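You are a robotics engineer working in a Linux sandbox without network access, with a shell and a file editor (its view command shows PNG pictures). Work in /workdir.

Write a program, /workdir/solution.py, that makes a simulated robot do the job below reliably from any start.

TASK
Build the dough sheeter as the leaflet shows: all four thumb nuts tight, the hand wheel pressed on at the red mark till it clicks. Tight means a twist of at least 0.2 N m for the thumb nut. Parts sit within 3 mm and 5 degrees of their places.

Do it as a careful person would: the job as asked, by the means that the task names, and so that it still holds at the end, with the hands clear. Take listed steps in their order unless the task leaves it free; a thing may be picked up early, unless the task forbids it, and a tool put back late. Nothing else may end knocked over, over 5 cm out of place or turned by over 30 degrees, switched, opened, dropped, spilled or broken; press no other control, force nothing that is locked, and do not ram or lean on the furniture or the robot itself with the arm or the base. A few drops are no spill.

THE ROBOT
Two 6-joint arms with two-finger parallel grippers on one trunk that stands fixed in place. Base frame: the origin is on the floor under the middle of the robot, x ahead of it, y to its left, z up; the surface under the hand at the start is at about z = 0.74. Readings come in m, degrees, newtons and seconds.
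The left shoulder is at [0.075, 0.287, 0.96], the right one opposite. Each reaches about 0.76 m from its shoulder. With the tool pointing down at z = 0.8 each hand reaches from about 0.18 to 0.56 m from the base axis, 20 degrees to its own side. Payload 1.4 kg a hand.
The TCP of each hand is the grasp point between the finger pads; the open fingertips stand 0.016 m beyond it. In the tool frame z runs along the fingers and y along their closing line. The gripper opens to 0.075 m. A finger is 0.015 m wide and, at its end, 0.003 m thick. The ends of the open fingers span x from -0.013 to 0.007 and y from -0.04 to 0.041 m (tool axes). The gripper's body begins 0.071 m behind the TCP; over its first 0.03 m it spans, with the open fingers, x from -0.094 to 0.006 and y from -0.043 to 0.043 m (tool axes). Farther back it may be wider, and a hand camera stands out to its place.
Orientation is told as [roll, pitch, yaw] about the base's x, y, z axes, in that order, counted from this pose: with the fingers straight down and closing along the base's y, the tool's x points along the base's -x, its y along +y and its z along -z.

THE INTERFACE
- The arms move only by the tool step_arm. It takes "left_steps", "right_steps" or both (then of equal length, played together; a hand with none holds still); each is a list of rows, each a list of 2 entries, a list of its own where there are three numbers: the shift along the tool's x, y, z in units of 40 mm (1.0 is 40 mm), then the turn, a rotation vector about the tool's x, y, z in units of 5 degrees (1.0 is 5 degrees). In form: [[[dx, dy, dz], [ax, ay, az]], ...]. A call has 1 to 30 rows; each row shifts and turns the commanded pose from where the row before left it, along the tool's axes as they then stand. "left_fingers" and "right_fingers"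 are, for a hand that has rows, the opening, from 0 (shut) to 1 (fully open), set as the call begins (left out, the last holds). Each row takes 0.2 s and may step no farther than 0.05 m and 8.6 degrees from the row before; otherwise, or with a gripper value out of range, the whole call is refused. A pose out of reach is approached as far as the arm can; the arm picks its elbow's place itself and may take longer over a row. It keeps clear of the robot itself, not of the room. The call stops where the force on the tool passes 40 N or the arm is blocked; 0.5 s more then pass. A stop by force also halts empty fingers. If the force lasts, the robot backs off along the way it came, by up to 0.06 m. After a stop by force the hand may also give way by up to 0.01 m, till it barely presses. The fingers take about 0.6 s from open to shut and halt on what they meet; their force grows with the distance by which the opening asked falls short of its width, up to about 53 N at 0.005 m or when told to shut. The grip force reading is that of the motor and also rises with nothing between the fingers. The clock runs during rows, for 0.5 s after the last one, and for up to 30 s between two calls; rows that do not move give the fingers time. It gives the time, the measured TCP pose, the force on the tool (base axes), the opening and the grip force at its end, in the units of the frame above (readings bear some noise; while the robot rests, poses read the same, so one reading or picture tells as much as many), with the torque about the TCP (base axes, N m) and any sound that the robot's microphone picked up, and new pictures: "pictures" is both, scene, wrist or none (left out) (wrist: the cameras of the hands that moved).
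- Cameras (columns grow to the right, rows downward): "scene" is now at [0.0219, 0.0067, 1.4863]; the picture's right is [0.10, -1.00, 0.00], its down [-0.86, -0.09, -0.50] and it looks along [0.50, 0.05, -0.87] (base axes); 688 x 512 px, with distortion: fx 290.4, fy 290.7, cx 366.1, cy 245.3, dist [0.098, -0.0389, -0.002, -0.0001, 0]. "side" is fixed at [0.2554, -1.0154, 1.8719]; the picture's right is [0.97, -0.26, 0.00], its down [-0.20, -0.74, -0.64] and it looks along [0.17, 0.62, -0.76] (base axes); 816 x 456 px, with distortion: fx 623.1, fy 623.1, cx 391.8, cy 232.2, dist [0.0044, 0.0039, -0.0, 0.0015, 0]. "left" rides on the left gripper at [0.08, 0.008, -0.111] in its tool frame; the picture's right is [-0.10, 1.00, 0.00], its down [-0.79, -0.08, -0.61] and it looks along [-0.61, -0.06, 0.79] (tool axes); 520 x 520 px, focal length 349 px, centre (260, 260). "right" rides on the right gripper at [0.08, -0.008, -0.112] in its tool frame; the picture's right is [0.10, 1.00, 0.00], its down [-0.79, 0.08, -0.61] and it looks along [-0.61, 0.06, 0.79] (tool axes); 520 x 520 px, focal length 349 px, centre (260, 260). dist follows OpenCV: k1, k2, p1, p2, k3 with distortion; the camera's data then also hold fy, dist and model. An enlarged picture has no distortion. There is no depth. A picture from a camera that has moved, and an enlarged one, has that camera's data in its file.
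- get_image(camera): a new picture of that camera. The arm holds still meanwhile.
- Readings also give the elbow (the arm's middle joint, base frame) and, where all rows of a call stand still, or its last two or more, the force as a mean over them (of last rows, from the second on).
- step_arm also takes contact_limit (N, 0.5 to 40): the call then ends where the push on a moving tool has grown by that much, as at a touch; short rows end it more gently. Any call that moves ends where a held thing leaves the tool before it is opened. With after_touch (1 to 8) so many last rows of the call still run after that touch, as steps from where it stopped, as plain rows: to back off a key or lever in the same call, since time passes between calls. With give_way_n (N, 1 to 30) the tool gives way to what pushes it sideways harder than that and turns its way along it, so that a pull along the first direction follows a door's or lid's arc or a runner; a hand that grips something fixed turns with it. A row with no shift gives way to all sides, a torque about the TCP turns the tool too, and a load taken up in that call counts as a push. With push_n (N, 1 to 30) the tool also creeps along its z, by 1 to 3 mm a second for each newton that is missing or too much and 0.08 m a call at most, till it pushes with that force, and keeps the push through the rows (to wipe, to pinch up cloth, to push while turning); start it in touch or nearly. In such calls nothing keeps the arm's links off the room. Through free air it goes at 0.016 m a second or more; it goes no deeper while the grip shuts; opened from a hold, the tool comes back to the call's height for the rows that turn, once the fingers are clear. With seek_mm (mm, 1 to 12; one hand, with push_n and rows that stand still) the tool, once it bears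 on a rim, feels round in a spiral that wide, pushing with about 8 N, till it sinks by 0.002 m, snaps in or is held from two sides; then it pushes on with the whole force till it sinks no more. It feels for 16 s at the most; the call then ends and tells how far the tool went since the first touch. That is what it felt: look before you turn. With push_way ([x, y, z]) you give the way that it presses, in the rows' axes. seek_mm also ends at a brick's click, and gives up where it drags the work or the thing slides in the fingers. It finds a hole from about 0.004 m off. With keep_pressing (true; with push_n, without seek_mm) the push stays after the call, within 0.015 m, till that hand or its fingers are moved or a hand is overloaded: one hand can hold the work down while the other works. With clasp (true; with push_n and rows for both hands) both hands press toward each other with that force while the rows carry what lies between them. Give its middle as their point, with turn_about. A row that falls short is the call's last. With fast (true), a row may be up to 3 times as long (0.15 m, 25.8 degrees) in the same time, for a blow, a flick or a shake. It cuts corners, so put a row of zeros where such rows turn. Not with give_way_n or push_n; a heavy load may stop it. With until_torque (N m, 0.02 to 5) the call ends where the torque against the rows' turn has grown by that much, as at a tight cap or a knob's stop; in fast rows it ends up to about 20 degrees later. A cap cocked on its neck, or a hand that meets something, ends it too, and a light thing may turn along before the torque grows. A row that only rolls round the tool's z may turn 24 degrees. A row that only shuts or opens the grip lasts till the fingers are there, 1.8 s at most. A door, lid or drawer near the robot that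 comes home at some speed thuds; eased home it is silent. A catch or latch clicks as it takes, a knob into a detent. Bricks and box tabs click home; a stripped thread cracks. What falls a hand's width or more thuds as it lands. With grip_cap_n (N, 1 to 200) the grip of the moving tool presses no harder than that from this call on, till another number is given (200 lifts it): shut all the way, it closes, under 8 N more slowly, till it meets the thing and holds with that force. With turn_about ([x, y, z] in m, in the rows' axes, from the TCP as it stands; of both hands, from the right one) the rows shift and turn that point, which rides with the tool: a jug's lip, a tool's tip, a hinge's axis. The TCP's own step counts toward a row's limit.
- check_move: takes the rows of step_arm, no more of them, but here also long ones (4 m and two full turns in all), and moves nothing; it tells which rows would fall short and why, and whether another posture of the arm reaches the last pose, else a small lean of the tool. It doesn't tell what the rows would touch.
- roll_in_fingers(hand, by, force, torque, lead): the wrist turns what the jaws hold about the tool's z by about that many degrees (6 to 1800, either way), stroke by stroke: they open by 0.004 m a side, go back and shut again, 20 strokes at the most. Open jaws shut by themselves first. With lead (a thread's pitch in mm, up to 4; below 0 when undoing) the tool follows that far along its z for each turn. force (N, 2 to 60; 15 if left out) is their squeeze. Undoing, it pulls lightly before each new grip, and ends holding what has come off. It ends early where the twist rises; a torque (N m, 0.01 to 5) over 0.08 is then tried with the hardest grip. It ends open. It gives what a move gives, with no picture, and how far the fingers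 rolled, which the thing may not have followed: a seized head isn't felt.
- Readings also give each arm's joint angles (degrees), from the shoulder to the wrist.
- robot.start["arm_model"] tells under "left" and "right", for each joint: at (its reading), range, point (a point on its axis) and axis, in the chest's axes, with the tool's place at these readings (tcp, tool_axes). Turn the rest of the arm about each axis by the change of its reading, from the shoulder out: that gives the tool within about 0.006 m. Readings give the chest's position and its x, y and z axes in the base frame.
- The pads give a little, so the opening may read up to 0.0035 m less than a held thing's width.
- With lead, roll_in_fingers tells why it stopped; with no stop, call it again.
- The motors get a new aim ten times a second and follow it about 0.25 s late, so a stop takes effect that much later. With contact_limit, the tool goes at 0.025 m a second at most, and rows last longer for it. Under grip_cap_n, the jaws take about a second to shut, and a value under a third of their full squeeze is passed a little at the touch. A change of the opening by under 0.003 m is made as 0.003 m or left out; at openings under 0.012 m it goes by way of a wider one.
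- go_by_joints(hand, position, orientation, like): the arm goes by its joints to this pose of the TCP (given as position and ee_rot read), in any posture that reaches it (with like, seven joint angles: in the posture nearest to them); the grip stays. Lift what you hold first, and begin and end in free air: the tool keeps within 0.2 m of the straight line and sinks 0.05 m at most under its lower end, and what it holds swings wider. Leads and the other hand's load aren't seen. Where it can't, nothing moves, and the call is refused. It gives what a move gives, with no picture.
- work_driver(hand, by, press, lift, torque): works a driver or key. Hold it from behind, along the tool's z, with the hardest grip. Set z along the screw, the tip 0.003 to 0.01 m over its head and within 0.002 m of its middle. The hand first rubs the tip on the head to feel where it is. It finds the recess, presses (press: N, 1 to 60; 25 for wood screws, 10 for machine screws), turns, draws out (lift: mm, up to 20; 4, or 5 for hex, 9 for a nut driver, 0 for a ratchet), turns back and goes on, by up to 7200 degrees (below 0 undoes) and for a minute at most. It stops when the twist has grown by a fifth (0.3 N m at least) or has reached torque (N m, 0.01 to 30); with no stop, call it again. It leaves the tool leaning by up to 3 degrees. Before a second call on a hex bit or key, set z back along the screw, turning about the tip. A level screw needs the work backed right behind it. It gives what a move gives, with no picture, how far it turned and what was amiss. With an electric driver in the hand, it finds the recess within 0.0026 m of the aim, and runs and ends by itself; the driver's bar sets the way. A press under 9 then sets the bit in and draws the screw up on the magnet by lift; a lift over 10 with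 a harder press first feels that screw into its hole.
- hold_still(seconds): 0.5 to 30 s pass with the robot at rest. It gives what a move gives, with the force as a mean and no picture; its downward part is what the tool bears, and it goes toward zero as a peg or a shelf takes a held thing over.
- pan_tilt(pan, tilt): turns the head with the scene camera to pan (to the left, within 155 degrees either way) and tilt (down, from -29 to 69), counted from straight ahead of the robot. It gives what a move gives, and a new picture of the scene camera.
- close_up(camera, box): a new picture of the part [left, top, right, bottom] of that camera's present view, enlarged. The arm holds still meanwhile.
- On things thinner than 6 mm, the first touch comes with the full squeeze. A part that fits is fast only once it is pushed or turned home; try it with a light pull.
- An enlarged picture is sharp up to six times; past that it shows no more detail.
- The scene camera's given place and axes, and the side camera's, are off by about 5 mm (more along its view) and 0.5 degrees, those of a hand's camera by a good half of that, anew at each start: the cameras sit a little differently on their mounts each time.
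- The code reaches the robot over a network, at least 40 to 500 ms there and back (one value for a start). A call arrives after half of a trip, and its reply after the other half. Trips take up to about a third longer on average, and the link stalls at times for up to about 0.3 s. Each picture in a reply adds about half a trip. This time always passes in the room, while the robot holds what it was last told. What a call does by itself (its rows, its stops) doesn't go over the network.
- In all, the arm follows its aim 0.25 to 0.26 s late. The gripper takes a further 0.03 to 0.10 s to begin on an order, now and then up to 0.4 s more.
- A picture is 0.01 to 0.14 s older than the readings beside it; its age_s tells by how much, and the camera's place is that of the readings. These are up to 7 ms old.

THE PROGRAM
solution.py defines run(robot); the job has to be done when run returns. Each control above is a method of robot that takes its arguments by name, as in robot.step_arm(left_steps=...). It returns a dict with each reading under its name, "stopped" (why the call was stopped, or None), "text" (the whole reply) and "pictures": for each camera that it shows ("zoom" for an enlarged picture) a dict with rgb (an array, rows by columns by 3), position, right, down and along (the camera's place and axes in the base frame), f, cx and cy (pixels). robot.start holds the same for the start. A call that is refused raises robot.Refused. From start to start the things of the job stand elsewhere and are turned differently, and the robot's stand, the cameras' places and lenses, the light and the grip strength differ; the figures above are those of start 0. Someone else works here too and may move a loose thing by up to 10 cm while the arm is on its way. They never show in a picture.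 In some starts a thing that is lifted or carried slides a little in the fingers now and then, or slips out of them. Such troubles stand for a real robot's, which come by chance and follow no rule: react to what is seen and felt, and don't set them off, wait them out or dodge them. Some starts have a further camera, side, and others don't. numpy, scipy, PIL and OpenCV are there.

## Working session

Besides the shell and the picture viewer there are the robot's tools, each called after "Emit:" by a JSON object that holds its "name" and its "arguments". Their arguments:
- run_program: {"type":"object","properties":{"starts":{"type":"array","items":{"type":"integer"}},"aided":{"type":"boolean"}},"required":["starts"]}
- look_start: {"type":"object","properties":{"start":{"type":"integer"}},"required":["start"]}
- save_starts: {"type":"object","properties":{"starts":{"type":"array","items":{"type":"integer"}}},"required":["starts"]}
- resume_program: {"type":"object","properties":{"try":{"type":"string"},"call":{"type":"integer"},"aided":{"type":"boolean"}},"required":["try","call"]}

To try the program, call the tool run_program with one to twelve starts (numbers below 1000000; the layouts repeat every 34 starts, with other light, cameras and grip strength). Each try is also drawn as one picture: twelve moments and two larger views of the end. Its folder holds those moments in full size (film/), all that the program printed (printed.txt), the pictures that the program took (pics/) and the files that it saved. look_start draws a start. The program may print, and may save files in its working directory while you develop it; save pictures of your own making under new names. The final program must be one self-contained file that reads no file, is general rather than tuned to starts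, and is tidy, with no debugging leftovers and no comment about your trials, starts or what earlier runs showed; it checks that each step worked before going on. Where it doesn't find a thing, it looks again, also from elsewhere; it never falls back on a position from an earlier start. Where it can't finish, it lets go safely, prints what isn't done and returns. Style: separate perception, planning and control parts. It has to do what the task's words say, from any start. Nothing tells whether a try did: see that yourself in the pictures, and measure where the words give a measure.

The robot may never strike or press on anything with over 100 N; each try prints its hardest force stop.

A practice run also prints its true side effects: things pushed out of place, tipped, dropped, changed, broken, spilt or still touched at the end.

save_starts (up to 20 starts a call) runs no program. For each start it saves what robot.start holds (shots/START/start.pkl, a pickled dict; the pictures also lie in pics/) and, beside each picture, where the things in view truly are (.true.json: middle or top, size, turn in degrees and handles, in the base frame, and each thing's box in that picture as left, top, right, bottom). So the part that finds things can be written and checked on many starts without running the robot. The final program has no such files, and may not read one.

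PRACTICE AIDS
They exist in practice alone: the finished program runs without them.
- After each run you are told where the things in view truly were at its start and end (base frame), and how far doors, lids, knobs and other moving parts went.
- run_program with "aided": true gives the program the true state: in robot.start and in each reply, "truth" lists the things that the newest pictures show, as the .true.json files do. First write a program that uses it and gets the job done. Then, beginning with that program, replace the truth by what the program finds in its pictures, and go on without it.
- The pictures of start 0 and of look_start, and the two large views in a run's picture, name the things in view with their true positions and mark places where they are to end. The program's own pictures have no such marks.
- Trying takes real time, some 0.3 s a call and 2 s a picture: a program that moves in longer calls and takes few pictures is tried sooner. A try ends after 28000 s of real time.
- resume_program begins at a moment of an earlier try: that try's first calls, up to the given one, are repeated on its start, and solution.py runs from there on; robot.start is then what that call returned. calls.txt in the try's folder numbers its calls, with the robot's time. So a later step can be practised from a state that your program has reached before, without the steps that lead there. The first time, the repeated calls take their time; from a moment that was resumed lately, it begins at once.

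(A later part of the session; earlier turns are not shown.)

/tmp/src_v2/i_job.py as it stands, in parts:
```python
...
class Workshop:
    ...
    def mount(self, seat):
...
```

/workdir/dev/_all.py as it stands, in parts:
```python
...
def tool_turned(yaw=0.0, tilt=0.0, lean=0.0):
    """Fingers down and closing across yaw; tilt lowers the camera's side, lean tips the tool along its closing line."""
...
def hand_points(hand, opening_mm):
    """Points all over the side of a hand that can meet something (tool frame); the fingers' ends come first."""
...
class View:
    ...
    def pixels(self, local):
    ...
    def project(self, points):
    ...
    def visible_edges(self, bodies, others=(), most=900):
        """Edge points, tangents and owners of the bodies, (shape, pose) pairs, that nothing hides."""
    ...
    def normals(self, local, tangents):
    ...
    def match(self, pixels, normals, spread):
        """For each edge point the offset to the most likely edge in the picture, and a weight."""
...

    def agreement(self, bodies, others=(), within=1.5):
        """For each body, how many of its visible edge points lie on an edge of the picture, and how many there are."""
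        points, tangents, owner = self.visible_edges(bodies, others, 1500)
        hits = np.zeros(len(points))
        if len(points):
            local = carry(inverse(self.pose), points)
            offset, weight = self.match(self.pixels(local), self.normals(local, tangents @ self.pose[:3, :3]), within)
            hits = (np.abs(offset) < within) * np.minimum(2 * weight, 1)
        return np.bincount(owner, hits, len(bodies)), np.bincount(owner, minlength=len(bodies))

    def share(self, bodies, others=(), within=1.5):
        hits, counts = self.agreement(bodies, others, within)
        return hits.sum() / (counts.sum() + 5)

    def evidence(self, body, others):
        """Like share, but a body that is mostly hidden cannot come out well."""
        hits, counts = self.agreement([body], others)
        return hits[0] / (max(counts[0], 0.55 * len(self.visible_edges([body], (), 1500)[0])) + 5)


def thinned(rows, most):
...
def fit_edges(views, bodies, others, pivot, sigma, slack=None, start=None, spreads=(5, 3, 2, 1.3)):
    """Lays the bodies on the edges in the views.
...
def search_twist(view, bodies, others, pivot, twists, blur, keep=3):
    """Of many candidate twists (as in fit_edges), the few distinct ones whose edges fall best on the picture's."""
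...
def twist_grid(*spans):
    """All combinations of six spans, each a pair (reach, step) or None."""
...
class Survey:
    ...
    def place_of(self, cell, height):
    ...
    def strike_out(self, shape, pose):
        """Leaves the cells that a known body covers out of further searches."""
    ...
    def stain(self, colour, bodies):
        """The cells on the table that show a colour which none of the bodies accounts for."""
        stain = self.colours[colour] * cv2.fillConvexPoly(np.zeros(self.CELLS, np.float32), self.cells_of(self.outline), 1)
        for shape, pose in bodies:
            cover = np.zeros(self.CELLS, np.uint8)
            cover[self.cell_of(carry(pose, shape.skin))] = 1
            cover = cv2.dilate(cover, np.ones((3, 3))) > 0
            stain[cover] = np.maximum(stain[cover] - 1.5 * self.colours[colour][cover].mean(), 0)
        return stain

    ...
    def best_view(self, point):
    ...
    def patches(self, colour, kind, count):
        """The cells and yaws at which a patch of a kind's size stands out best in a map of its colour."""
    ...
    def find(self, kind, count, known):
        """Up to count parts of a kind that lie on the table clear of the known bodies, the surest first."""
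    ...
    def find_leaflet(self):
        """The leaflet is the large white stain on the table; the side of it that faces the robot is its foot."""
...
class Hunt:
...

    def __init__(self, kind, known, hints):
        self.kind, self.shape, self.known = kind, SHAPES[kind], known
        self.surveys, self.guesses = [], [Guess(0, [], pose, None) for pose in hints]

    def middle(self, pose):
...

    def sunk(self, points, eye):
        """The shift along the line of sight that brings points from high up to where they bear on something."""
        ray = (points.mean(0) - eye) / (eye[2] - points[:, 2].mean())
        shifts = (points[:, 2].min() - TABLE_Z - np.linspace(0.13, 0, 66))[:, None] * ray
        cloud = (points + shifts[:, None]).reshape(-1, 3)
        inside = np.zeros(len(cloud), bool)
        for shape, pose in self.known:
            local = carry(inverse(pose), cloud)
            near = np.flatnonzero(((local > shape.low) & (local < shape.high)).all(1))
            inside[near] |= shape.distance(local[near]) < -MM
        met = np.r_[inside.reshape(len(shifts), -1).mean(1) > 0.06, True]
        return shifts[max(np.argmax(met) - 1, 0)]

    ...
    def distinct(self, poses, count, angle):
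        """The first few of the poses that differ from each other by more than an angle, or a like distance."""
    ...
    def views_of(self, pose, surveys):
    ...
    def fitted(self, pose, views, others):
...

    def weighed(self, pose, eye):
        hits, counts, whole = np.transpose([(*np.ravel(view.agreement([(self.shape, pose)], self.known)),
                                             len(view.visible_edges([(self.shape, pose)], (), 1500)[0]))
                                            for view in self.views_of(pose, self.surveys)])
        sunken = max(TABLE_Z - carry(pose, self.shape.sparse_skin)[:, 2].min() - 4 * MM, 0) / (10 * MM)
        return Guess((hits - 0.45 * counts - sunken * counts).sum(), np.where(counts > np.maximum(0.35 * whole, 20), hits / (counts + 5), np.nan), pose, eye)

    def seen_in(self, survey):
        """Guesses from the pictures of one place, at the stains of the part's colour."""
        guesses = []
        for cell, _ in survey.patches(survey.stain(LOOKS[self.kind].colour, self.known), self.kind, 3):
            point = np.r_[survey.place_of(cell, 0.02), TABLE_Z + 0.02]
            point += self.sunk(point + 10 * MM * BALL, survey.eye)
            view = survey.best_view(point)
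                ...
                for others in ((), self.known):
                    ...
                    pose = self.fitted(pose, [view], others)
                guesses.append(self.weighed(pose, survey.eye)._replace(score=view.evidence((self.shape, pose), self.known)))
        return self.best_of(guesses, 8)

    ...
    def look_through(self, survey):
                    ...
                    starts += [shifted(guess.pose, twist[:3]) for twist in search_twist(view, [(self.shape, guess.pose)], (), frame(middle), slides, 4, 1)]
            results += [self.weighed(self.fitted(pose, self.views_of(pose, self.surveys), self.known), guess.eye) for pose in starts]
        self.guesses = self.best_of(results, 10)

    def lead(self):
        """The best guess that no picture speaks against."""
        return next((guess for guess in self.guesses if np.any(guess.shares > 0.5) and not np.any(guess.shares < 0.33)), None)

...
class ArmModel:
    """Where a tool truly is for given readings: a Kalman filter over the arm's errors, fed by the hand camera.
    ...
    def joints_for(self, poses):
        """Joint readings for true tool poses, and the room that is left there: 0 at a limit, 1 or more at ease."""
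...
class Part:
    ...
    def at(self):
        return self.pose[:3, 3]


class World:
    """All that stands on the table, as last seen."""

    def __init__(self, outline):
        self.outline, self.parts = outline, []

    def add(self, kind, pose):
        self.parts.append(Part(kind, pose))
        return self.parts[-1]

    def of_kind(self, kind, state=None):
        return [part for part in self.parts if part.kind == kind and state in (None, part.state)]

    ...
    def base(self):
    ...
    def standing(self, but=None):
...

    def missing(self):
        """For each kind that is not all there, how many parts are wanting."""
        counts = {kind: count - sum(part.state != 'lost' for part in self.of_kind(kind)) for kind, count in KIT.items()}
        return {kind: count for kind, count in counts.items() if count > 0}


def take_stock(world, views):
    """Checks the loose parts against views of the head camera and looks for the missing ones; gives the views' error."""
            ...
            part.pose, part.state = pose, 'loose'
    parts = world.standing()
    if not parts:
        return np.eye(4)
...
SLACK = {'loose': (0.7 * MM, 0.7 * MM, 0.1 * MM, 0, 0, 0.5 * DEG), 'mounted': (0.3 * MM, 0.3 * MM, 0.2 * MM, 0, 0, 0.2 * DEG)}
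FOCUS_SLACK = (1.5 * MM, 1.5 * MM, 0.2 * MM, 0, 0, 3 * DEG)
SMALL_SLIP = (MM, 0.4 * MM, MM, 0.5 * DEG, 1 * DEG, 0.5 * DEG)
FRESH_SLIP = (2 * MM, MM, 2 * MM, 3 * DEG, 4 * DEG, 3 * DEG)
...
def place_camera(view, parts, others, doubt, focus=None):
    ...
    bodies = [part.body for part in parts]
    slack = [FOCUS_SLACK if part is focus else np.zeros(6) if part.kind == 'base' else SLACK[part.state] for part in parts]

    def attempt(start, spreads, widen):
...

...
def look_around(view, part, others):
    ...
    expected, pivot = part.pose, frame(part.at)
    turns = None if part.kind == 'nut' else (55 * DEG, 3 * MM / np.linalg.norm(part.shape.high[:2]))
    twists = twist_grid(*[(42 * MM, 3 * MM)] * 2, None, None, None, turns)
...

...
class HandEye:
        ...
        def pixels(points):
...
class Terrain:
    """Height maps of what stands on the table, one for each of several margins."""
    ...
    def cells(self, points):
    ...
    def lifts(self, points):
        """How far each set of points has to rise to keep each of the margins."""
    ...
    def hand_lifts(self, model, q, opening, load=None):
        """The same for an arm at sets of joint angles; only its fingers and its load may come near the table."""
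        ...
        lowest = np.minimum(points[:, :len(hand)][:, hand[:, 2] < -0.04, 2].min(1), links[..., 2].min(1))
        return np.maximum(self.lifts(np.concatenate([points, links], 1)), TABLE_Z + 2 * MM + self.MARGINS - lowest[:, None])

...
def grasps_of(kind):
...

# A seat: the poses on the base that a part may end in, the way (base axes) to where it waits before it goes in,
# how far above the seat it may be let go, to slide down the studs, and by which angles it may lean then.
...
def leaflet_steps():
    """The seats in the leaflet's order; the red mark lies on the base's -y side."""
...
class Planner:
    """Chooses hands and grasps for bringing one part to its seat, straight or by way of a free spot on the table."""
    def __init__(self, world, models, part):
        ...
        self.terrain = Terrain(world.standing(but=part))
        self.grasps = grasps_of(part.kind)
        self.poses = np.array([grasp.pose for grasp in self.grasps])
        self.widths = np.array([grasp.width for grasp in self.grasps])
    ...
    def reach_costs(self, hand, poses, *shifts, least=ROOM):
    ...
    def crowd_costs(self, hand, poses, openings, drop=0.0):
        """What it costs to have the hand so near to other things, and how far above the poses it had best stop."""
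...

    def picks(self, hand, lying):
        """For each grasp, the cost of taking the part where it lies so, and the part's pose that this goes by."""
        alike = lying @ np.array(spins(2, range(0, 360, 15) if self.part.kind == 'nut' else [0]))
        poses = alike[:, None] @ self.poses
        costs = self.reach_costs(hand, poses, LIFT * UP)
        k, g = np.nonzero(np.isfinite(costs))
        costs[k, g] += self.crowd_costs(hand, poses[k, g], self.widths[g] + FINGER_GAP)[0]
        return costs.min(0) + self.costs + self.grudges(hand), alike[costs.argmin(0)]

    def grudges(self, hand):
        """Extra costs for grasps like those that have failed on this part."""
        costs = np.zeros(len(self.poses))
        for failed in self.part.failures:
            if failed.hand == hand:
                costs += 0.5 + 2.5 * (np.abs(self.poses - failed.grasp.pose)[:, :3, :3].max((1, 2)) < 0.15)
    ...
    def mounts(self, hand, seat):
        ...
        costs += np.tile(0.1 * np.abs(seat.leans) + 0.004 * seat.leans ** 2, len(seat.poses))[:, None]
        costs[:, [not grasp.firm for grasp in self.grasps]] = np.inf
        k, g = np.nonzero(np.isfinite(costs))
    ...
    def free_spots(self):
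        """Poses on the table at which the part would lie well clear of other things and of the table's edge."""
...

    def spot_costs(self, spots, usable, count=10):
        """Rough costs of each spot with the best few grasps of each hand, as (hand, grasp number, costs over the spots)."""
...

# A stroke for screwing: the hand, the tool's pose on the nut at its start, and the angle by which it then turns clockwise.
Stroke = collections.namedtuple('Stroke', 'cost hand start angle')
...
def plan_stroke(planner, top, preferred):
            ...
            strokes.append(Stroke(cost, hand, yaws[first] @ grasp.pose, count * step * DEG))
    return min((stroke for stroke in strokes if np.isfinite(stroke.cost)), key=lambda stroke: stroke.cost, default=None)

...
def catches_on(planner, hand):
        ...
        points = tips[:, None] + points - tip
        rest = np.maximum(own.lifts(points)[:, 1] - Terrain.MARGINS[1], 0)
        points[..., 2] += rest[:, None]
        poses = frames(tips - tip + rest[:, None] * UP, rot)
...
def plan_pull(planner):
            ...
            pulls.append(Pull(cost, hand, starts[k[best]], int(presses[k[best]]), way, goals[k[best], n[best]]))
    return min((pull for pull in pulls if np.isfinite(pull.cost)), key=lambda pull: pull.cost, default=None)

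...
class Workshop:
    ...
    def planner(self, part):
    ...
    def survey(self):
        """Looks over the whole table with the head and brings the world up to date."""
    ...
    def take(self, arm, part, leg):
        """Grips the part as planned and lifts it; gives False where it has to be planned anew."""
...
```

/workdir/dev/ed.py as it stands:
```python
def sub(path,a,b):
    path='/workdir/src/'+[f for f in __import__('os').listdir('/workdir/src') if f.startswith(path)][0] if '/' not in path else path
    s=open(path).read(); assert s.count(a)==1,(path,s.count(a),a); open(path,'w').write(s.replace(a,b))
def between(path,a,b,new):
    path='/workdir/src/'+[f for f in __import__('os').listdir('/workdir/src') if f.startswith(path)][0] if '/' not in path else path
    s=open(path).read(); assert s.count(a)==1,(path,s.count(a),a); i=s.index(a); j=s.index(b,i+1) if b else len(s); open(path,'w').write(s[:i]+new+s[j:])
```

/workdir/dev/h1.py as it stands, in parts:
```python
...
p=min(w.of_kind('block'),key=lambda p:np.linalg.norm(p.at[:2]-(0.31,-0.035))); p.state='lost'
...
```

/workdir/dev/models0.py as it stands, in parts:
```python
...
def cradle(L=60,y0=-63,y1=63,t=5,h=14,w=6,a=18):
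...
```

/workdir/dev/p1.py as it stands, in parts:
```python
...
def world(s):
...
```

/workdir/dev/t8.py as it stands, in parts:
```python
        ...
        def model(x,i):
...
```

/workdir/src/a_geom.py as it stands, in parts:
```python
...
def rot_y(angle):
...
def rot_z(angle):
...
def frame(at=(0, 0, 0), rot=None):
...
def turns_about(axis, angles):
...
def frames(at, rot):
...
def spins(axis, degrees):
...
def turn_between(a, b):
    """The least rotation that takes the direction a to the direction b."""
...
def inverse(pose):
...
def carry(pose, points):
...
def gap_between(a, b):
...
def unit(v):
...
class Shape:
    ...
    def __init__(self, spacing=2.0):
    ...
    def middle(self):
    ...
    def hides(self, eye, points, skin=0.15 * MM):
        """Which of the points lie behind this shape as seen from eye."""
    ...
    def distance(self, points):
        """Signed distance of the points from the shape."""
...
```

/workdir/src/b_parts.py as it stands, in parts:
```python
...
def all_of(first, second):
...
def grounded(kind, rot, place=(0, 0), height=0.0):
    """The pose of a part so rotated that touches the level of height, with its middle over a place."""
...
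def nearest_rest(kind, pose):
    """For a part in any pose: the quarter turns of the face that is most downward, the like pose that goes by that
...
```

View /tmp/a.png

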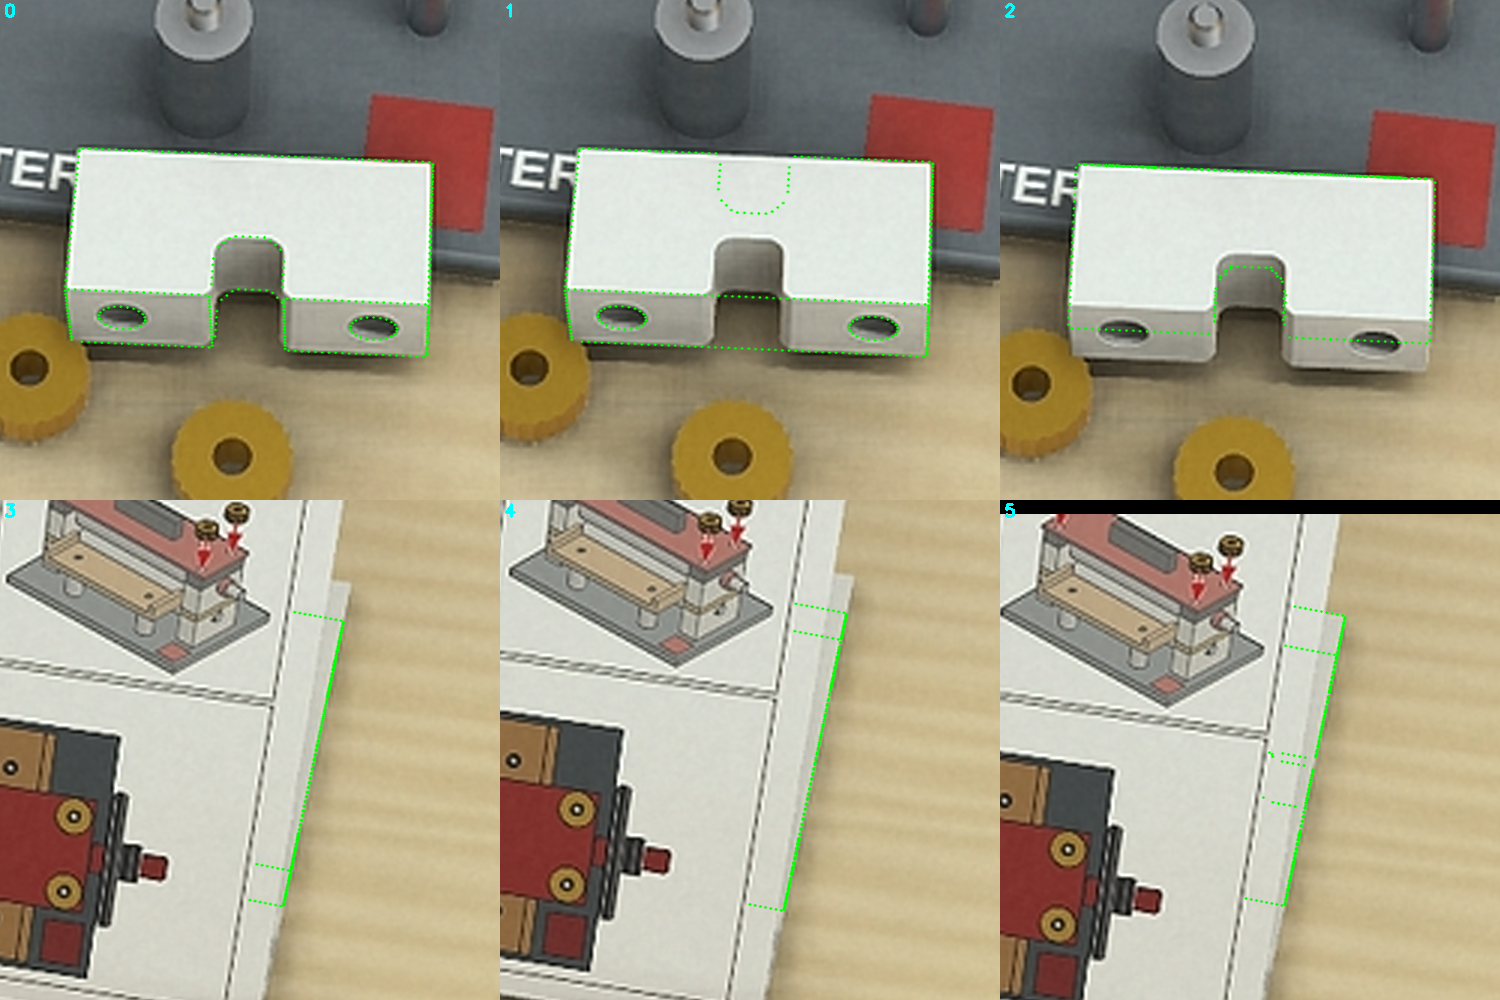

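```bash
cd /workdir/dev; cat > /tmp/e3.py <<'EOF'
from ed import *
between('d','    def agreement(','    def share(','''    def outline_of(self, bodies, others):
        """Like visible_edges, but edges that fall on each other in the picture count once."""
        points, tangents, owner = self.visible_edges(bodies, others, 1500)
        rows = np.unique(np.rint(self.project(points) / 2.5), axis=0, return_index=True)[1]
        return points[rows], tangents[rows], owner[rows]

    def agreement(self, bodies, others=(), within=1.5):
        """For each body, how many of its visible edge points lie on an edge of the picture, and how many there are."""
        points, tangents, owner = self.outline_of(bodies, others)
        hits = np.zeros(len(points))
        if len(points):
            local = carry(inverse(self.pose), points)
            offset, weight = self.match(self.pixels(local), self.normals(local, tangents @ self.pose[:3, :3]), within)
            hits = (np.abs(offset) < within) * np.minimum(2 * weight, 1)
        return np.bincount(owner, hits, len(bodies)), np.bincount(owner, minlength=len(bodies))

''')
sub('d','0.55 * len(self.visible_edges([body], (), 1500)[0])','0.55 * len(self.outline_of([body], ())[0])')
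sub('ee','''        hits, counts, whole = np.transpose([(*np.ravel(view.agreement([(self.shape, pose)], self.known)),
                                             len(view.visible_edges([(self.shape, pose)], (), 1500)[0]))
                                            for view in self.views_of(pose, self.surveys)])
        sunken = max(TABLE_Z - carry(pose, self.shape.sparse_skin)[:, 2].min() - 4 * MM, 0) / (10 * MM)
        return Guess((hits - 0.45 * counts - sunken * counts).sum(), np.where(counts > np.maximum(0.35 * whole, 20), hits / (counts + 5), np.nan), pose, eye)
''','''        bodies = [(self.shape, pose)]
        hits, counts, whole = np.transpose([(*np.ravel(view.agreement(bodies, self.known)), len(view.outline_of(bodies, ())[0]))
                                            for view in self.views_of(pose, self.surveys)])
        sunken = max(TABLE_Z - 4 * MM - carry(pose, self.shape.sparse_skin)[:, 2].min(), 0)
        doubt = 0.45 + sunken / 0.03 + 0.25 * self.remoteness(self.middle(pose)[:2])
        return Guess((hits - doubt * counts).sum(), np.where(counts > np.maximum(0.35 * whole, 20), hits / (counts + 5), np.nan), pose, eye)
''')
sub('ee','''    def __init__(self, kind, known, hints):
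        self.kind, self.shape, self.known = kind, SHAPES[kind], known
''','''    def __init__(self, kind, last, known, hints):
        self.kind, self.shape, self.last, self.known = kind, SHAPES[kind], last, known
''')
sub('ee','''    def sunk(self''','''    def remoteness(self, places):
        """0 near to where the part was last, 1 far from there."""
        return np.clip(np.linalg.norm(places - self.last[:2], axis=-1) / 0.2 - 0.75, 0, 1)

    def sunk(self''')
sub('ee','''        guesses = []
        for cell, _ in survey.patches(survey.stain(LOOKS[self.kind].colour, self.known), self.kind, 3):''','''        guesses, stain = [], survey.stain(LOOKS[self.kind].colour, self.known)
        stain *= 1 - 0.5 * self.remoteness(survey.place_of(np.moveaxis(np.indices(stain.shape), 0, -1), 0.02))
        for cell, _ in survey.patches(stain, self.kind, 3):''')
sub('ee','''                guesses.append(self.weighed(pose, survey.eye)._replace(score=view.evidence((self.shape, pose), self.known)))''',
'''                guesses.append(self.weighed(pose, survey.eye, [survey]))''')
sub('ee','''    def weighed(self, pose, eye):''','''    def weighed(self, pose, eye, surveys):''')
sub('ee','''for view in self.views_of(pose, self.surveys)])
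        sunken''','''for view in self.views_of(pose, surveys)])
        sunken''')
sub('ee','''            results += [self.weighed(self.fitted(pose, self.views_of(pose, self.surveys), self.known), guess.eye) for pose in starts]''',
'''            for pose in self.distinct(starts, 3, 8 * DEG):
                results.append(self.weighed(self.fitted(pose, self.views_of(pose, self.surveys), self.known), guess.eye, self.surveys))''')
sub('ee','''if np.any(guess.shares > 0.5) and not np.any(guess.shares < 0.33)), None)''','''if guess.score > 0 and np.any(guess.shares > 0.5)
                     and not np.any(guess.shares < 0.33)), None)''')
sub('e','''            cover = cv2.dilate(cover, np.ones((3, 3))) > 0''','''            cover = cv2.dilate(cover, np.ones((25 if shape is SHAPES['leaflet'] else 3,) * 2)) > 0''')

# tracking
sub('f','''        return self.pose[:3, 3]


class World:''','''        return self.pose[:3, 3]

    @property
    def askew(self):
        """Tells if a loose part lies otherwise than upright on the table or in the cradle."""
        return self.pose[2, 2] < np.cos(2 * DEG) or abs(self.at[2] - TABLE_Z - LOOKS[self.kind].rest * MM) > 2.5 * MM

    def come_to_rest(self, pose):
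        """Takes a pose as seen; one that is nearly flat on the table is made quite so."""
        _, pose, level = nearest_rest(self.kind, pose)
        shift, turn = gap_between(pose, level)
        self.pose, self.state = level if shift < 4 * MM and turn < 6 * DEG else pose, 'loose'


class World:''')
sub('f','''    def missing(self):
        """For each kind that is not all there, how many parts are wanting."""
        counts = {kind: count - sum(part.state != 'lost' for part in self.of_kind(kind)) for kind, count in KIT.items()}
        return {kind: count for kind, count in counts.items() if count > 0}
''','''    def assembly(self):
        return [part for part in self.parts if part.state == 'mounted' or part.kind == 'base']

    def unseen(self):
        """For each kind of which not all parts have been seen yet, how many are wanting."""
        return {kind: count - len(self.of_kind(kind)) for kind, count in KIT.items() if len(self.of_kind(kind)) < count}
''')
between('f','def take_stock(','    parts = world.standing()\n    if not parts','''def follow_assembly(world, survey):
    """Finds the base again, with all that is mounted on it, if it has been moved."""
    bodies, pivot = [part.body for part in world.assembly()], frame(world.base.at)
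    view = survey.best_view(world.base.at)
    best = view.share(bodies, (), 2.5) + 0.12, np.eye(4)
    if best[0] < 0.62:
        twists = twist_grid(*[(0.12, 4 * MM)] * 2, None, None, None, (40 * DEG, 2 * DEG))
        for start in search_twist(view, bodies, (), pivot, twists, 4):
            motion = fit_edges(survey.views, bodies, (), pivot, (0.1, 0.1, 0, 0, 0, 0.5), start=start).motion
            moved = [(shape, motion @ pose) for shape, pose in bodies]
            share = survey.best_view(carry(motion, world.base.at)).share(moved, (), 2.5)
            best = max(best, (share, motion), key=lambda result: result[0])
    for part in world.assembly():
        part.pose = best[1] @ part.pose


def take_stock(world, survey):
    """Checks the loose parts against the head camera's pictures and looks for those not seen yet; gives the pictures' error."""
    world.outline, views = survey.outline, survey.views
    if world.of_kind('base'):
        follow_assembly(world, survey)
    for part in world.standing():
        view = survey.best_view(part.at)
        hits, counts = view.agreement([part.body], [other.body for other in world.standing(but=part)], 3)
        if part.state == 'loose' and part.kind in ALIKE and hits[0] < 0.55 * (counts[0] - 10):
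            part.state = 'lost'
        else:
            survey.strike_out(*part.body)
    known = world.standing()
    leaflet = None if world.of_kind('leaflet') else survey.find_leaflet()
    if leaflet is not None:
        world.add('leaflet', leaflet)
    for kind, count in world.unseen().items():
        for pose in survey.find(kind, count, [part.body for part in world.standing() if part.kind != 'cradle']):
            world.add(kind, pose)
''')
sub('f','''FOCUS_SLACK = (1.5 * MM, 1.5 * MM, 0.2 * MM, 0, 0, 3 * DEG)
''','''FOCUS_SLACK, ASKEW_SLACK = (1.5 * MM, 1.5 * MM, 0.2 * MM, 0, 0, 3 * DEG), (MM, MM, MM, 2 * DEG, 2 * DEG, 2 * DEG)
''')
sub('f','''    slack = [FOCUS_SLACK if part is focus else np.zeros(6) if part.kind == 'base' else SLACK[part.state] for part in parts]
''','''    slack = [np.zeros(6) if part.kind == 'base' else SLACK[part.state] if part is not focus
             else ASKEW_SLACK if part.askew else FOCUS_SLACK for part in parts]
''')
sub('f','''    turns = None if part.kind == 'nut' else (55 * DEG, 3 * MM / np.linalg.norm(part.shape.high[:2]))''',
'''    turns = None if part.kind == 'nut' and not part.askew else (55 * DEG, 3 * MM / np.linalg.norm(part.shape.high[:2]))''')

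# planning
sub('g','''        return np.maximum(self.lifts(np.concatenate([points, links], 1)), TABLE_Z + 2 * MM + self.MARGINS - lowest[:, None])''',
'''        table = TABLE_Z + np.maximum(2 * MM + self.MARGINS - lowest[:, None], -points[:, :len(hand), 2].min(1)[:, None])
        return np.maximum(self.lifts(np.concatenate([points, links], 1)), table)''')
sub('g','''# A seat: the poses''','''# Where the pads can bear on a part that lies askew: the closing axis, the width, and the middles' x, y and z (mm).
GRIP_SITES = {'block': [(1, 24, (-28, -17, 17, 28), (0,), (9, 18, 27)), (0, 32.2, (-24, 24), (-5, 0, 5), (30,)), (2, 36, (-17, 17), (-6, 6), (18,))],
              'spacer': [(1, 24, (-32, -15, 0, 15, 32), (0,), (1.5, 6.5)), (2, 8, (-35, -15, 0, 15, 35), (-6, 6), (4,))],
              'clamp': [(1, 24, (-32, -15, 0, 15, 32), (0,), (5, 11)), (2, 16, (-35, -15, 0, 15, 35), (-6, 6), (8,))],
              'board': [(1, 58, (-40, 0, 40), (0,), (1.5, 6.5)), (0, 7.8, (-81, 81), (-20, 0, 20), (13.5,)), (2, 8, (0,), (-22, 22), (4,))],
              'guard': [(1, 15.8, (-25, 0, 25), (0,), (14, 21)), (2, 3.8, (-60, 0, 60), (-35, 35), (2,))],
              'nut': [(1, 26.2, (0,), (0,), (6, 9, 12))],
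              'plain': [(1, 40, (-60, -30, 30, 60), (0,), (-3,))], 'drive': [(1, 40, (-60, -30, 30, 60), (0,), (-3,))], 'wheel': []}
PAD_MIDDLE = np.array([2, 0, 11]) * MM


@functools.lru_cache(None)
def all_round_grasps(kind):
    """Grasps from all sides, for turning a part over or freeing it."""
    found, shape = [], SHAPES[kind]
    for axis, width, *places in GRIP_SITES[kind]:
        hand = hand_points('left', round(min(width + FINGER_GAP / MM, FULL_OPENING / MM)))
        hand = hand[hand[:, 2] > -0.06]
        for place, sign, angle in itertools.product(itertools.product(*places), (-1, 1), range(0, 360, 6)):
            rot = turn_between(np.eye(3)[1], np.eye(3)[axis]) @ rot_y(angle * DEG) @ rot_z((sign - 1) * 90 * DEG)
            pose = frame(np.array(place) * MM, rot) @ frame(-PAD_MIDDLE)
            if (shape.distance(carry(pose, hand)) - 1.5 * MM * (hand[:, 2] < 0)).min() > 1.5 * MM:
                found.append(Grasp(pose, width * MM, 1 + np.linalg.norm(np.array(place) * MM - shape.middle) / 0.06, False))
    return found


def way_out(poses):
    """The most upward direction in which open fingers at these poses slide off what lies between them."""
    return unit(UP - poses[..., 2:3, 1] * poses[..., :3, 1])


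# A seat: the poses''')
sub('g','''        self.grasps = grasps_of(part.kind)
''','''        self.grasps = grasps_of(part.kind) + (all_round_grasps(part.kind) if part.state == 'loose' and part.askew else [])
''')
between('g','    def picks(','    def grudges(','''    def picks(self, hand, lying):
        """For each grasp, the cost of taking the part where it lies so, and the part's pose that this goes by."""
        alike = lying @ spins(2, range(0, 360, 15) if self.part.kind == 'nut' else [0])
        poses = alike[:, None] @ self.poses
        slope = np.abs(poses[..., 2, 1])
        costs = np.where(slope < 0.65, self.reach_costs(hand, poses, LIFT * UP), np.inf)
        k, g = np.nonzero(np.isfinite(costs))
        costs[k, g] += self.crowd_costs(hand, poses[k, g], self.widths[g] + FINGER_GAP)[0]
        k, g = np.nonzero(np.isfinite(costs) & (slope > 0.1))
        above = frames(poses[k, g, :3, 3] + 0.025 * way_out(poses[k, g]), poses[k, g, :3, :3])
        costs[k, g] += self.crowd_costs(hand, above, self.widths[g] + FINGER_GAP)[0] + slope[k, g]
        return costs.min(0) + self.costs + self.grudges(hand), alike[costs.argmin(0)]

''')
sub('g','''        costs[:, [not grasp.firm for grasp in self.grasps]] = np.inf''','''        costs[:, [not grasp.firm for grasp in self.grasps]] = np.inf''')
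between('g','    def spot_costs(','# A stroke for screwing','''    def lays(self, rot, tips=(0,)):
        """For each grasp, the cost and the pose with which the part can be laid on the table on the face that rot gives.

        It may be let go tipped by one of the angles tips.
        """
        kind = self.part.kind
        tipped = [(abs(tip), grounded(kind, turns_about(axis, tip * DEG) @ rot)) for tip in tips for axis in range(1 + bool(tip))]
        alike = ALIKE[kind][::max(len(ALIKE[kind]) // 4, 1)]
        poses = all_of(np.array([pose for _, pose in tipped]), alike)
        tools, hand = poses[:, None] @ self.poses, hand_points('left', 50)
        hand = hand[(np.abs(hand[:, 1]) < 26 * MM) & (hand[:, 1] > 20 * MM) | (hand[:, 0] > 0.06)]
        heights = tools[..., 2, :3].astype(np.float32) @ hand.T.astype(np.float32) + tools[..., 2, 3:].astype(np.float32)
        body = heights[..., hand[:, 2] < -0.04].min(-1)
        costs = np.where((heights.min(-1) > 0.3 * MM) & (body > 4 * MM) & (np.abs(tools[..., 2, 1]) < 0.1), 0.008 / np.maximum(body, MM), np.inf)
        costs += 0.08 * np.repeat([tip for tip, _ in tipped], len(alike))[:, None]
        return costs.min(0), poses[costs.argmin(0)]

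    def spot_costs(self, spots, usable, lays, count=10):
        """Rough costs of each spot with the best few grasps of each hand: (hand, grasp number, tool poses, costs)."""
        options = []
        for hand, costs in usable.items():
            costs = costs + lays[0]
            for g in np.argsort(costs)[:min(count, np.isfinite(costs).sum())]:
                poses = spots @ (lays[1][g] @ self.poses[g])
                options.append((hand, g, poses, self.reach_costs(hand, poses, LIFT * UP) + costs[g]))
        return options

    def refine(self, options, rows):
        """The best of the options at some of the spots, now with regard to the things around them."""
        costs = np.array([option[3][rows] for option in options])
        for row, (hand, g, poses, _) in zip(costs, options):
            open_ = np.isfinite(row)
            row[open_] += self.crowd_costs(hand, poses[rows][open_], np.full(open_.sum(), self.widths[g] + FINGER_GAP))[0]
        return costs.min(0), costs.argmin(0)

    def by_way_of_table(self, picks, onward, rot, shun=None):
        """The leg that lays the part, on the face that rot gives, on the spot from which it goes on best."""
        spots = self.free_spots()
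        if shun is not None:
            spots = spots[np.linalg.norm(spots[:, :2, 3] - shun[:2], axis=1) > 0.22]
        lays = self.lays(rot, (0,) if not self.part.askew else (0, -11, 11) if rot[2, 2] < 1 else (0, -11, 11, -22, 22))
        first = self.spot_costs(spots, {hand: pick[0] for hand, pick in picks.items()}, lays)
        second = self.spot_costs(spots, onward, self.lays(rot))
        if not first or not second:
            return None
        rough = np.min([option[3] for option in first], 0) + np.min([option[3] for option in second], 0)
        way = 1.5 * np.linalg.norm(spots[:, :2, 3] - self.part.at[:2], axis=1)
        tight = np.array([(top[self.terrain.cells(spots[:, :3, 3])] > TABLE_Z) for top in self.terrain.maps]).mean(0)
        order = np.argsort(rough + way + tight)[:np.isfinite(rough).sum()]
        rows = np.r_[order[:40], thinned(order[40:], 120)].astype(int)
        if not len(rows):
            return None
        (there, choice), (further, _) = self.refine(first, rows), self.refine(second, rows)
        costs = there + further + way[rows]
        best = np.argmin(costs)
        hand, g = first[choice[best]][:2]
        return Leg(costs[best] + 2, hand, self.grasps[g], picks[hand][1][g], spots[rows[best]] @ lays[1][g], 0, False)

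    def next_leg(self, seat, shun=None):
        """The first leg of the best way to the seat, or None where no hand can take the part.

        With shun, the leg only takes the part well away from that point.
        """
        picks = {hand: self.picks(hand, self.part.pose) for hand in SIDE}
        mounts = {hand: self.mounts(hand, seat) for hand in SIDE}
        legs = []
        for hand in SIDE if shun is None else ():
            (take, lying), (put, goals, drops) = picks[hand], mounts[hand]
            g = np.argmin(take + put)
            legs.append(Leg(take[g] + put[g], hand, self.grasps[g], lying[g], goals[g], drops[g], True))
        onward = {hand: mount[0] + self.costs for hand, mount in mounts.items()}
        least = min(costs.min() for costs in onward.values()) + min(pick[0].min() for pick in picks.values())
        if cheapest(legs) is None or cheapest(legs).cost > least + 2.5 and self.part.kind not in ('plain', 'drive'):
            legs.append(self.by_way_of_table(picks, onward, np.eye(3), shun))
        faces, turns = FACES[self.part.kind], nearest_rest(self.part.kind, self.part.pose)[0]
        for count in range(1, turns + 1):
            if cheapest(legs) is None:
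                nearer = np.min([self.lays(rot, (0, -11, 11))[0] for less, rot in faces if less < count], 0) + self.costs
                legs += [self.by_way_of_table(picks, dict.fromkeys(SIDE, nearer), rot, shun) for same, rot in faces if same == count]
        return cheapest(legs)


def cheapest(plans):
    return min((plan for plan in plans if plan and np.isfinite(plan.cost)), key=lambda plan: plan.cost, default=None)


Glance = collections.namedtuple('Glance', 'cost hand joints')


def plan_glance(world, arms, point, height, eyes):
    """A posture, with the fingers above height, from which a hand's camera sees a point from another side than the eyes."""
    terrain, glances = Terrain(world.standing()), []
    rots = np.array([tool_turned(yaw * DEG, tilt * DEG) for yaw in range(0, 360, 20) for tilt in (-20, 0, 20, 40)])
    poses = np.vstack([frames(point - rots @ (0, 0, 1) * (height + more - point[2]) / -rots[:, 2:, 2], rots) for more in (0, 0.04, 0.08)])
    for hand, arm in arms.items():
        q, room = arm.model.joints_for(poses)
        rows = np.flatnonzero(room > 0.3)
        for k in rows[terrain.hand_lifts(arm.model, q[rows], FULL_OPENING)[:, -1] <= 0] if len(rows) else ():
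            eye, ball = (poses[k] @ arm.eye.mount)[:3, 3], point + 15 * MM * BALL[::4] * (1, 1, 0.3)
            hidden = np.any([part.shape.hides(carry(inverse(part.pose), eye), carry(inverse(part.pose), ball)) for part in world.standing()], 0)
            alike = max(unit(eye - point) @ unit(other - point) for other in eyes)
            cost = 4 * hidden.mean() + 8 * max(alike - 0.75, 0) + 8 * np.linalg.norm(eye - point) + 1 - min(room[k], 1) + 0.7 * (not arm.calibrated)
            glances.append(Glance(cost, hand, q[k]))
    return cheapest(glances)


''')
sub('g','''    return min((stroke for stroke in strokes if np.isfinite(stroke.cost)), key=lambda stroke: stroke.cost, default=None)''','''    return cheapest(strokes)''')
sub('g','''    return min((pull for pull in pulls if np.isfinite(pull.cost)), key=lambda pull: pull.cost, default=None)''','''    return cheapest(pulls)''')
sub('g','''        rest = np.maximum(own.lifts(points)[:, 1] - Terrain.MARGINS[1], 0)
''','''        rest = np.maximum(np.maximum(own.lifts(points), planner.terrain.lifts(points))[:, 1] - Terrain.MARGINS[1], 0)
''')
EOF
PYTHONPATH=. python /tmp/e3.py; sed -i 's/Hunt(.block.,\[/Hunt("block",p.at,[/' h1.py; python h1.py; cat > p2.py <<'EOF'
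from p1 import *
rng=np.random.default_rng(int(sys.argv[1])); M={h:ArmModel(h) for h in SIDE}
S={s.kind:s for s in leaflet_steps()[::-1]}
for kind in sys.argv[2:]:
  for rank,rot in FACES[kind][1:]:
    for trial in range(3):
        w=world(int(rng.choice([1,7,10,12,14,17]))); p=w.of_kind(kind)[0]; P=Planner(w,M,p); sp=P.free_spots(); sp=sp[(sp[:,0,3]<0.58)&(abs(sp[:,1,3])<0.35)]
        p.pose=sp[rng.integers(len(sp))]@grounded(kind,rot); o='%s r%d (%.2f %.2f):'%(kind,rank,*p.at[:2]); t=time.time()
        for k in range(5):
            leg=Planner(w,M,p).next_leg(S[kind])
            if leg is None: o+=' NONE'; break
            a=leg.lying@leg.grasp.pose; b=leg.goal@leg.grasp.pose
            r,_,lev=nearest_rest(kind,leg.goal)
            o+=' %s%.1f w%.0f t%d>%d r%d tip%d;'%(leg.hand[0],leg.cost,leg.grasp.width*1e3,np.arccos(-a[2,2])/DEG,np.arccos(-b[2,2])/DEG,r,round(gap_between(_,lev)[1]/DEG))
            if leg.final: o+=' FINAL'; break
            p.pose=lev
        print(o,'%.0fs'%(time.time()-t),flush=True)
EOF
export OMP_NUM_THREADS=1; (python p2.py 0 nut clamp > /tmp/p2a.txt 2>&1 &); python p2.py 1 block board spacer; cat /tmp/p2a.txt
```

```text
120 0.9599897861480713
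6.591538906097412
116 [0.8969] [0.3626 0.0449 0.7654] [0.0333 0.9961 0.0823]
74 [0.7517] [0.3629 0.0452 0.7646] [ 0.0126 -0.9967 -0.0801]
42 [0.6985] [0.3653 0.0458 0.7676] [ 0.0163 -0.8972 -0.4413]
18 [0.5346] [0.3588 0.0443 0.7809] [0.5106 0.7376 0.4419]
14 [0.5232] [0.3586 0.0456 0.7657] [-0.0604 -0.9179  0.3922]
12 [0.5065] [0.365  0.0451 0.7682] [ 0.0365 -0.8966  0.4413]
block r1 (0.53 -0.34): NONE 0s
block r1 (0.57 -0.24): NONE 0s
block r1 (0.31 0.33): NONE 0s
block r1 (0.59 -0.26): r4.8 w24 t54>36 r0 tip0; l1.7 w24 t18>17 r0 tip0; FINAL 0s
block r1 (0.34 -0.26): NONE 0s
block r1 (0.46 -0.31): NONE 0s
block r2 (0.46 -0.18): NONE 0s
block r2 (0.38 -0.16): NONE 0s
block r2 (0.48 -0.20): NONE 0s
board r1 (0.33 -0.11): r6.7 w8 t45>45 r0 tip0; l0.4 w58 t18>17 r0 tip0; FINAL 1s
board r1 (0.50 -0.07): NONE 0s
board r1 (0.47 -0.32): NONE 0s
board r2 (0.40 -0.34): NONE 0s
nut r1 (0.47 -0.04): NONE 0s
nut r1 (0.36 -0.06): NONE 0s
nut r1 (0.23 -0.06): NONE 0s
nut r2 (0.30 -0.28): NONE 0s
nut r2 (0.48 -0.18): NONE 0s
nut r2 (0.56 -0.34): NONE 0s
clamp r1 (0.48 -0.19): NONE 0s
clamp r1 (0.52 -0.27): NONE 0s
clamp r1 (0.45 0.28): NONE 0s
clamp r2 (0.59 -0.33): NONE 0s
clamp r2 (0.38 -0.27): NONE 0s
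clamp r2 (0.33 -0.34): NONE 0sTraceback (most recent call last):
  File "/tmp/e3.py", line 57, in <module>
    sub('e','''            cover = cv2.dilate(cover, np.ones((3, 3))) > 0''','''            cover = cv2.dilate(cover, np.ones((25 if shape is SHAPES['leaflet'] else 3,) * 2)) > 0''')
    ~~~^^^^^^^^^^^^^^^^^^^^^^^^^^^^^^^^^^^^^^^^^^^^^^^^^^^^^^^^^^^^^^^^^^^^^^^^^^^^^^^^^^^^^^^^^^^^^^^^^^^^^^^^^^^^^^^^^^^^^^^^^^^^^^^^^^^^^^^^^^^^^^^^^^^^^^^^^^^^^^^^^^^^^^^^^^^^^^^
  File "/workdir/dev/ed.py", line 3, in sub
    s=open(path).read(); assert s.count(a)==1,(path,s.count(a),a); open(path,'w').write(s.replace(a,b))
                                ^^^^^^^^^^^^^
AssertionError: ('/workdir/src/ee_hunt.py', 0, '            cover = cv2.dilate(cover, np.ones((3, 3))) > 0')
Traceback (most recent call last):
  File "/workdir/dev/p2.py", line 8, in <module>
    p.pose=sp[rng.integers(len(sp))]@grounded(kind,rot); o='%s r%d (%.2f %.2f):'%(kind,rank,*p.at[:2]); t=time.time()
              ~~~~~~~~~~~~^^^^^^^^^
  File "numpy/random/_generator.pyx", line 677, in numpy.random._generator.Generator.integers
  File "numpy/random/_bounded_integers.pyx", line 1334, in numpy.random._bounded_integers._rand_int64
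ValueError: high <= 0
```

```bash
cd /workdir/dev; (echo "from ed import *"; sed -n '57,$p' /tmp/e3.py | sed "1s/sub('e',/sub('e_',/") > /tmp/e3b.py; PYTHONPATH=. python /tmp/e3b.py; sed -i 's/sp=sp\[(sp\[:,0,3\]<0.58)&(abs(sp\[:,1,3\])<0.35)\]/sp=sp[np.argsort(np.maximum(sp[:,0,3]-0.58,abs(sp[:,1,3])-0.35).clip(0)+rng.random(len(sp))*1e-3)[:300]]/' p2.py
export OMP_NUM_THREADS=1; (python p2.py 0 nut clamp > /tmp/p2a.txt 2>&1 &); python p2.py 1 block board spacer; cat /tmp/p2a.txt
```

```text
block r1 (0.59 -0.18): r7.9 w32 t17>50 r0 tip22; l1.9 w24 t18>17 r0 tip0; FINAL 2s
block r1 (0.56 -0.25): r5.9 w36 t48>41 r1 tip0; l2.2 w24 t49>40 r0 tip0; FINAL 2s
block r1 (0.35 -0.27): r7.5 w32 t17>50 r0 tip22; l1.6 w24 t18>17 r0 tip0; FINAL 1s
block r1 (0.33 -0.28): l5.6 w24 t59>29 r0 tip0; l1.6 w24 t10>9 r0 tip0; FINAL 1s
block r1 (0.38 -0.25): r6.4 w24 t47>42 r0 tip0; l2.0 w24 t30>30 r0 tip0; FINAL 1s
block r1 (0.40 -0.14): l6.7 w24 t47>42 r0 tip0; l1.5 w24 t18>17 r0 tip0; FINAL 1s
block r2 (0.38 -0.08): r4.9 w24 t54>35 r1 tip0; r4.5 w24 t54>36 r0 tip0; l1.5 w24 t18>17 r0 tip0; FINAL 3s
block r2 (0.46 -0.26): r5.1 w24 t48>42 r1 tip0; r4.7 w24 t54>36 r0 tip0; l1.5 w24 t18>17 r0 tip0; FINAL 3s
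block r2 (0.40 -0.12): r4.8 w24 t48>42 r1 tip0; r4.7 w24 t49>41 r0 tip0; l1.5 w24 t18>17 r0 tip0; FINAL 3s
board r1 (0.58 -0.37): r6.5 w8 t18>18 r1 tip0; r6.6 w8 t45>45 r0 tip0; r1.8 w58 t41>41 r0 tip6; FINAL 3s
board r1 (0.63 -0.42): NONE 1s
board r1 (0.46 -0.35): r6.5 w8 t0>0 r1 tip0; r7.4 w8 t45>45 r0 tip0; l1.6 w58 t25>24 r0 tip0; FINAL 2s
board r2 (0.42 -0.30): NONE 2s
board r2 (0.52 -0.08): NONE 1s
board r2 (0.42 -0.30): NONE 1s
spacer r1 (0.28 0.34): l5.8 w24 t48>30 r0 tip11; l0.8 w24 t0>0 r0 tip0; FINAL 2s
spacer r1 (0.46 -0.16): l6.5 w24 t47>31 r0 tip11; l0.8 w24 t0>0 r0 tip0; FINAL 1s
spacer r1 (0.50 -0.10): r6.9 w24 t54>24 r0 tip11; l1.8 w24 t25>24 r0 tip0; FINAL 1s
spacer r2 (0.44 -0.32): r6.9 w8 t48>41 r1 tip0; l5.3 w24 t54>24 r0 tip11; l0.9 w24 t10>9 r0 tip0; FINAL 2s
spacer r2 (0.52 -0.12): r6.2 w8 t48>41 r1 tip0; l2.0 w24 t49>40 r0 tip0; FINAL 1s
spacer r2 (0.46 -0.14): r6.0 w8 t48>41 r1 tip0; l2.0 w24 t49>40 r0 tip0; FINAL 1s
nut r1 (0.36 -0.13): r5.3 w26 t47>31 r0 tip11; l0.2 w26 t10>9 r0 tip0; FINAL 1s
nut r1 (0.50 -0.14): r6.8 w26 t33>30 r1 tip0; r5.7 w26 t30>48 r0 tip11; l0.8 w26 t36>35 r0 tip0; FINAL 4s
nut r1 (0.34 0.19): l6.2 w26 t28>44 r0 tip22; l0.1 w26 t0>0 r0 tip0; FINAL 1s
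nut r2 (0.38 -0.26): r7.7 w26 t48>30 r1 tip11; r5.6 w26 t30>48 r0 tip11; l0.2 w26 t10>9 r0 tip0; FINAL 4s
nut r2 (0.24 -0.08): r11.7 w26 t48>30 r1 tip11; l5.9 w26 t47>30 r0 tip11; l0.1 w26 t0>0 r0 tip0; FINAL 4s
nut r2 (0.38 0.12): l7.6 w26 t48>30 r1 tip11; l4.8 w26 t47>31 r0 tip11; l0.1 w26 t0>0 r0 tip0; FINAL 3s
clamp r1 (0.57 -0.12): r4.9 w24 t59>29 r0 tip0; l0.4 w24 t18>17 r0 tip0; FINAL 1s
clamp r1 (0.34 0.31): l4.4 w24 t48>42 r0 tip0; l0.2 w24 t18>17 r0 tip0; FINAL 1s
clamp r1 (0.41 0.05): l4.4 w24 t59>29 r0 tip0; l0.4 w24 t18>17 r0 tip0; FINAL 1s
clamp r2 (0.50 -0.25): r6.0 w16 t48>42 r1 tip0; l4.1 w24 t48>42 r0 tip0; l0.5 w24 t0>0 r0 tip0; FINAL 2s
clamp r2 (0.56 -0.03): l6.8 w16 t29>60 r1 tip0; l3.5 w24 t49>40 r0 tip0; FINAL 1s
clamp r2 (0.57 -0.15): r5.8 w16 t48>41 r1 tip0; l4.3 w24 t48>42 r0 tip0; l0.4 w24 t25>24 r0 tip0; FINAL 2s
```

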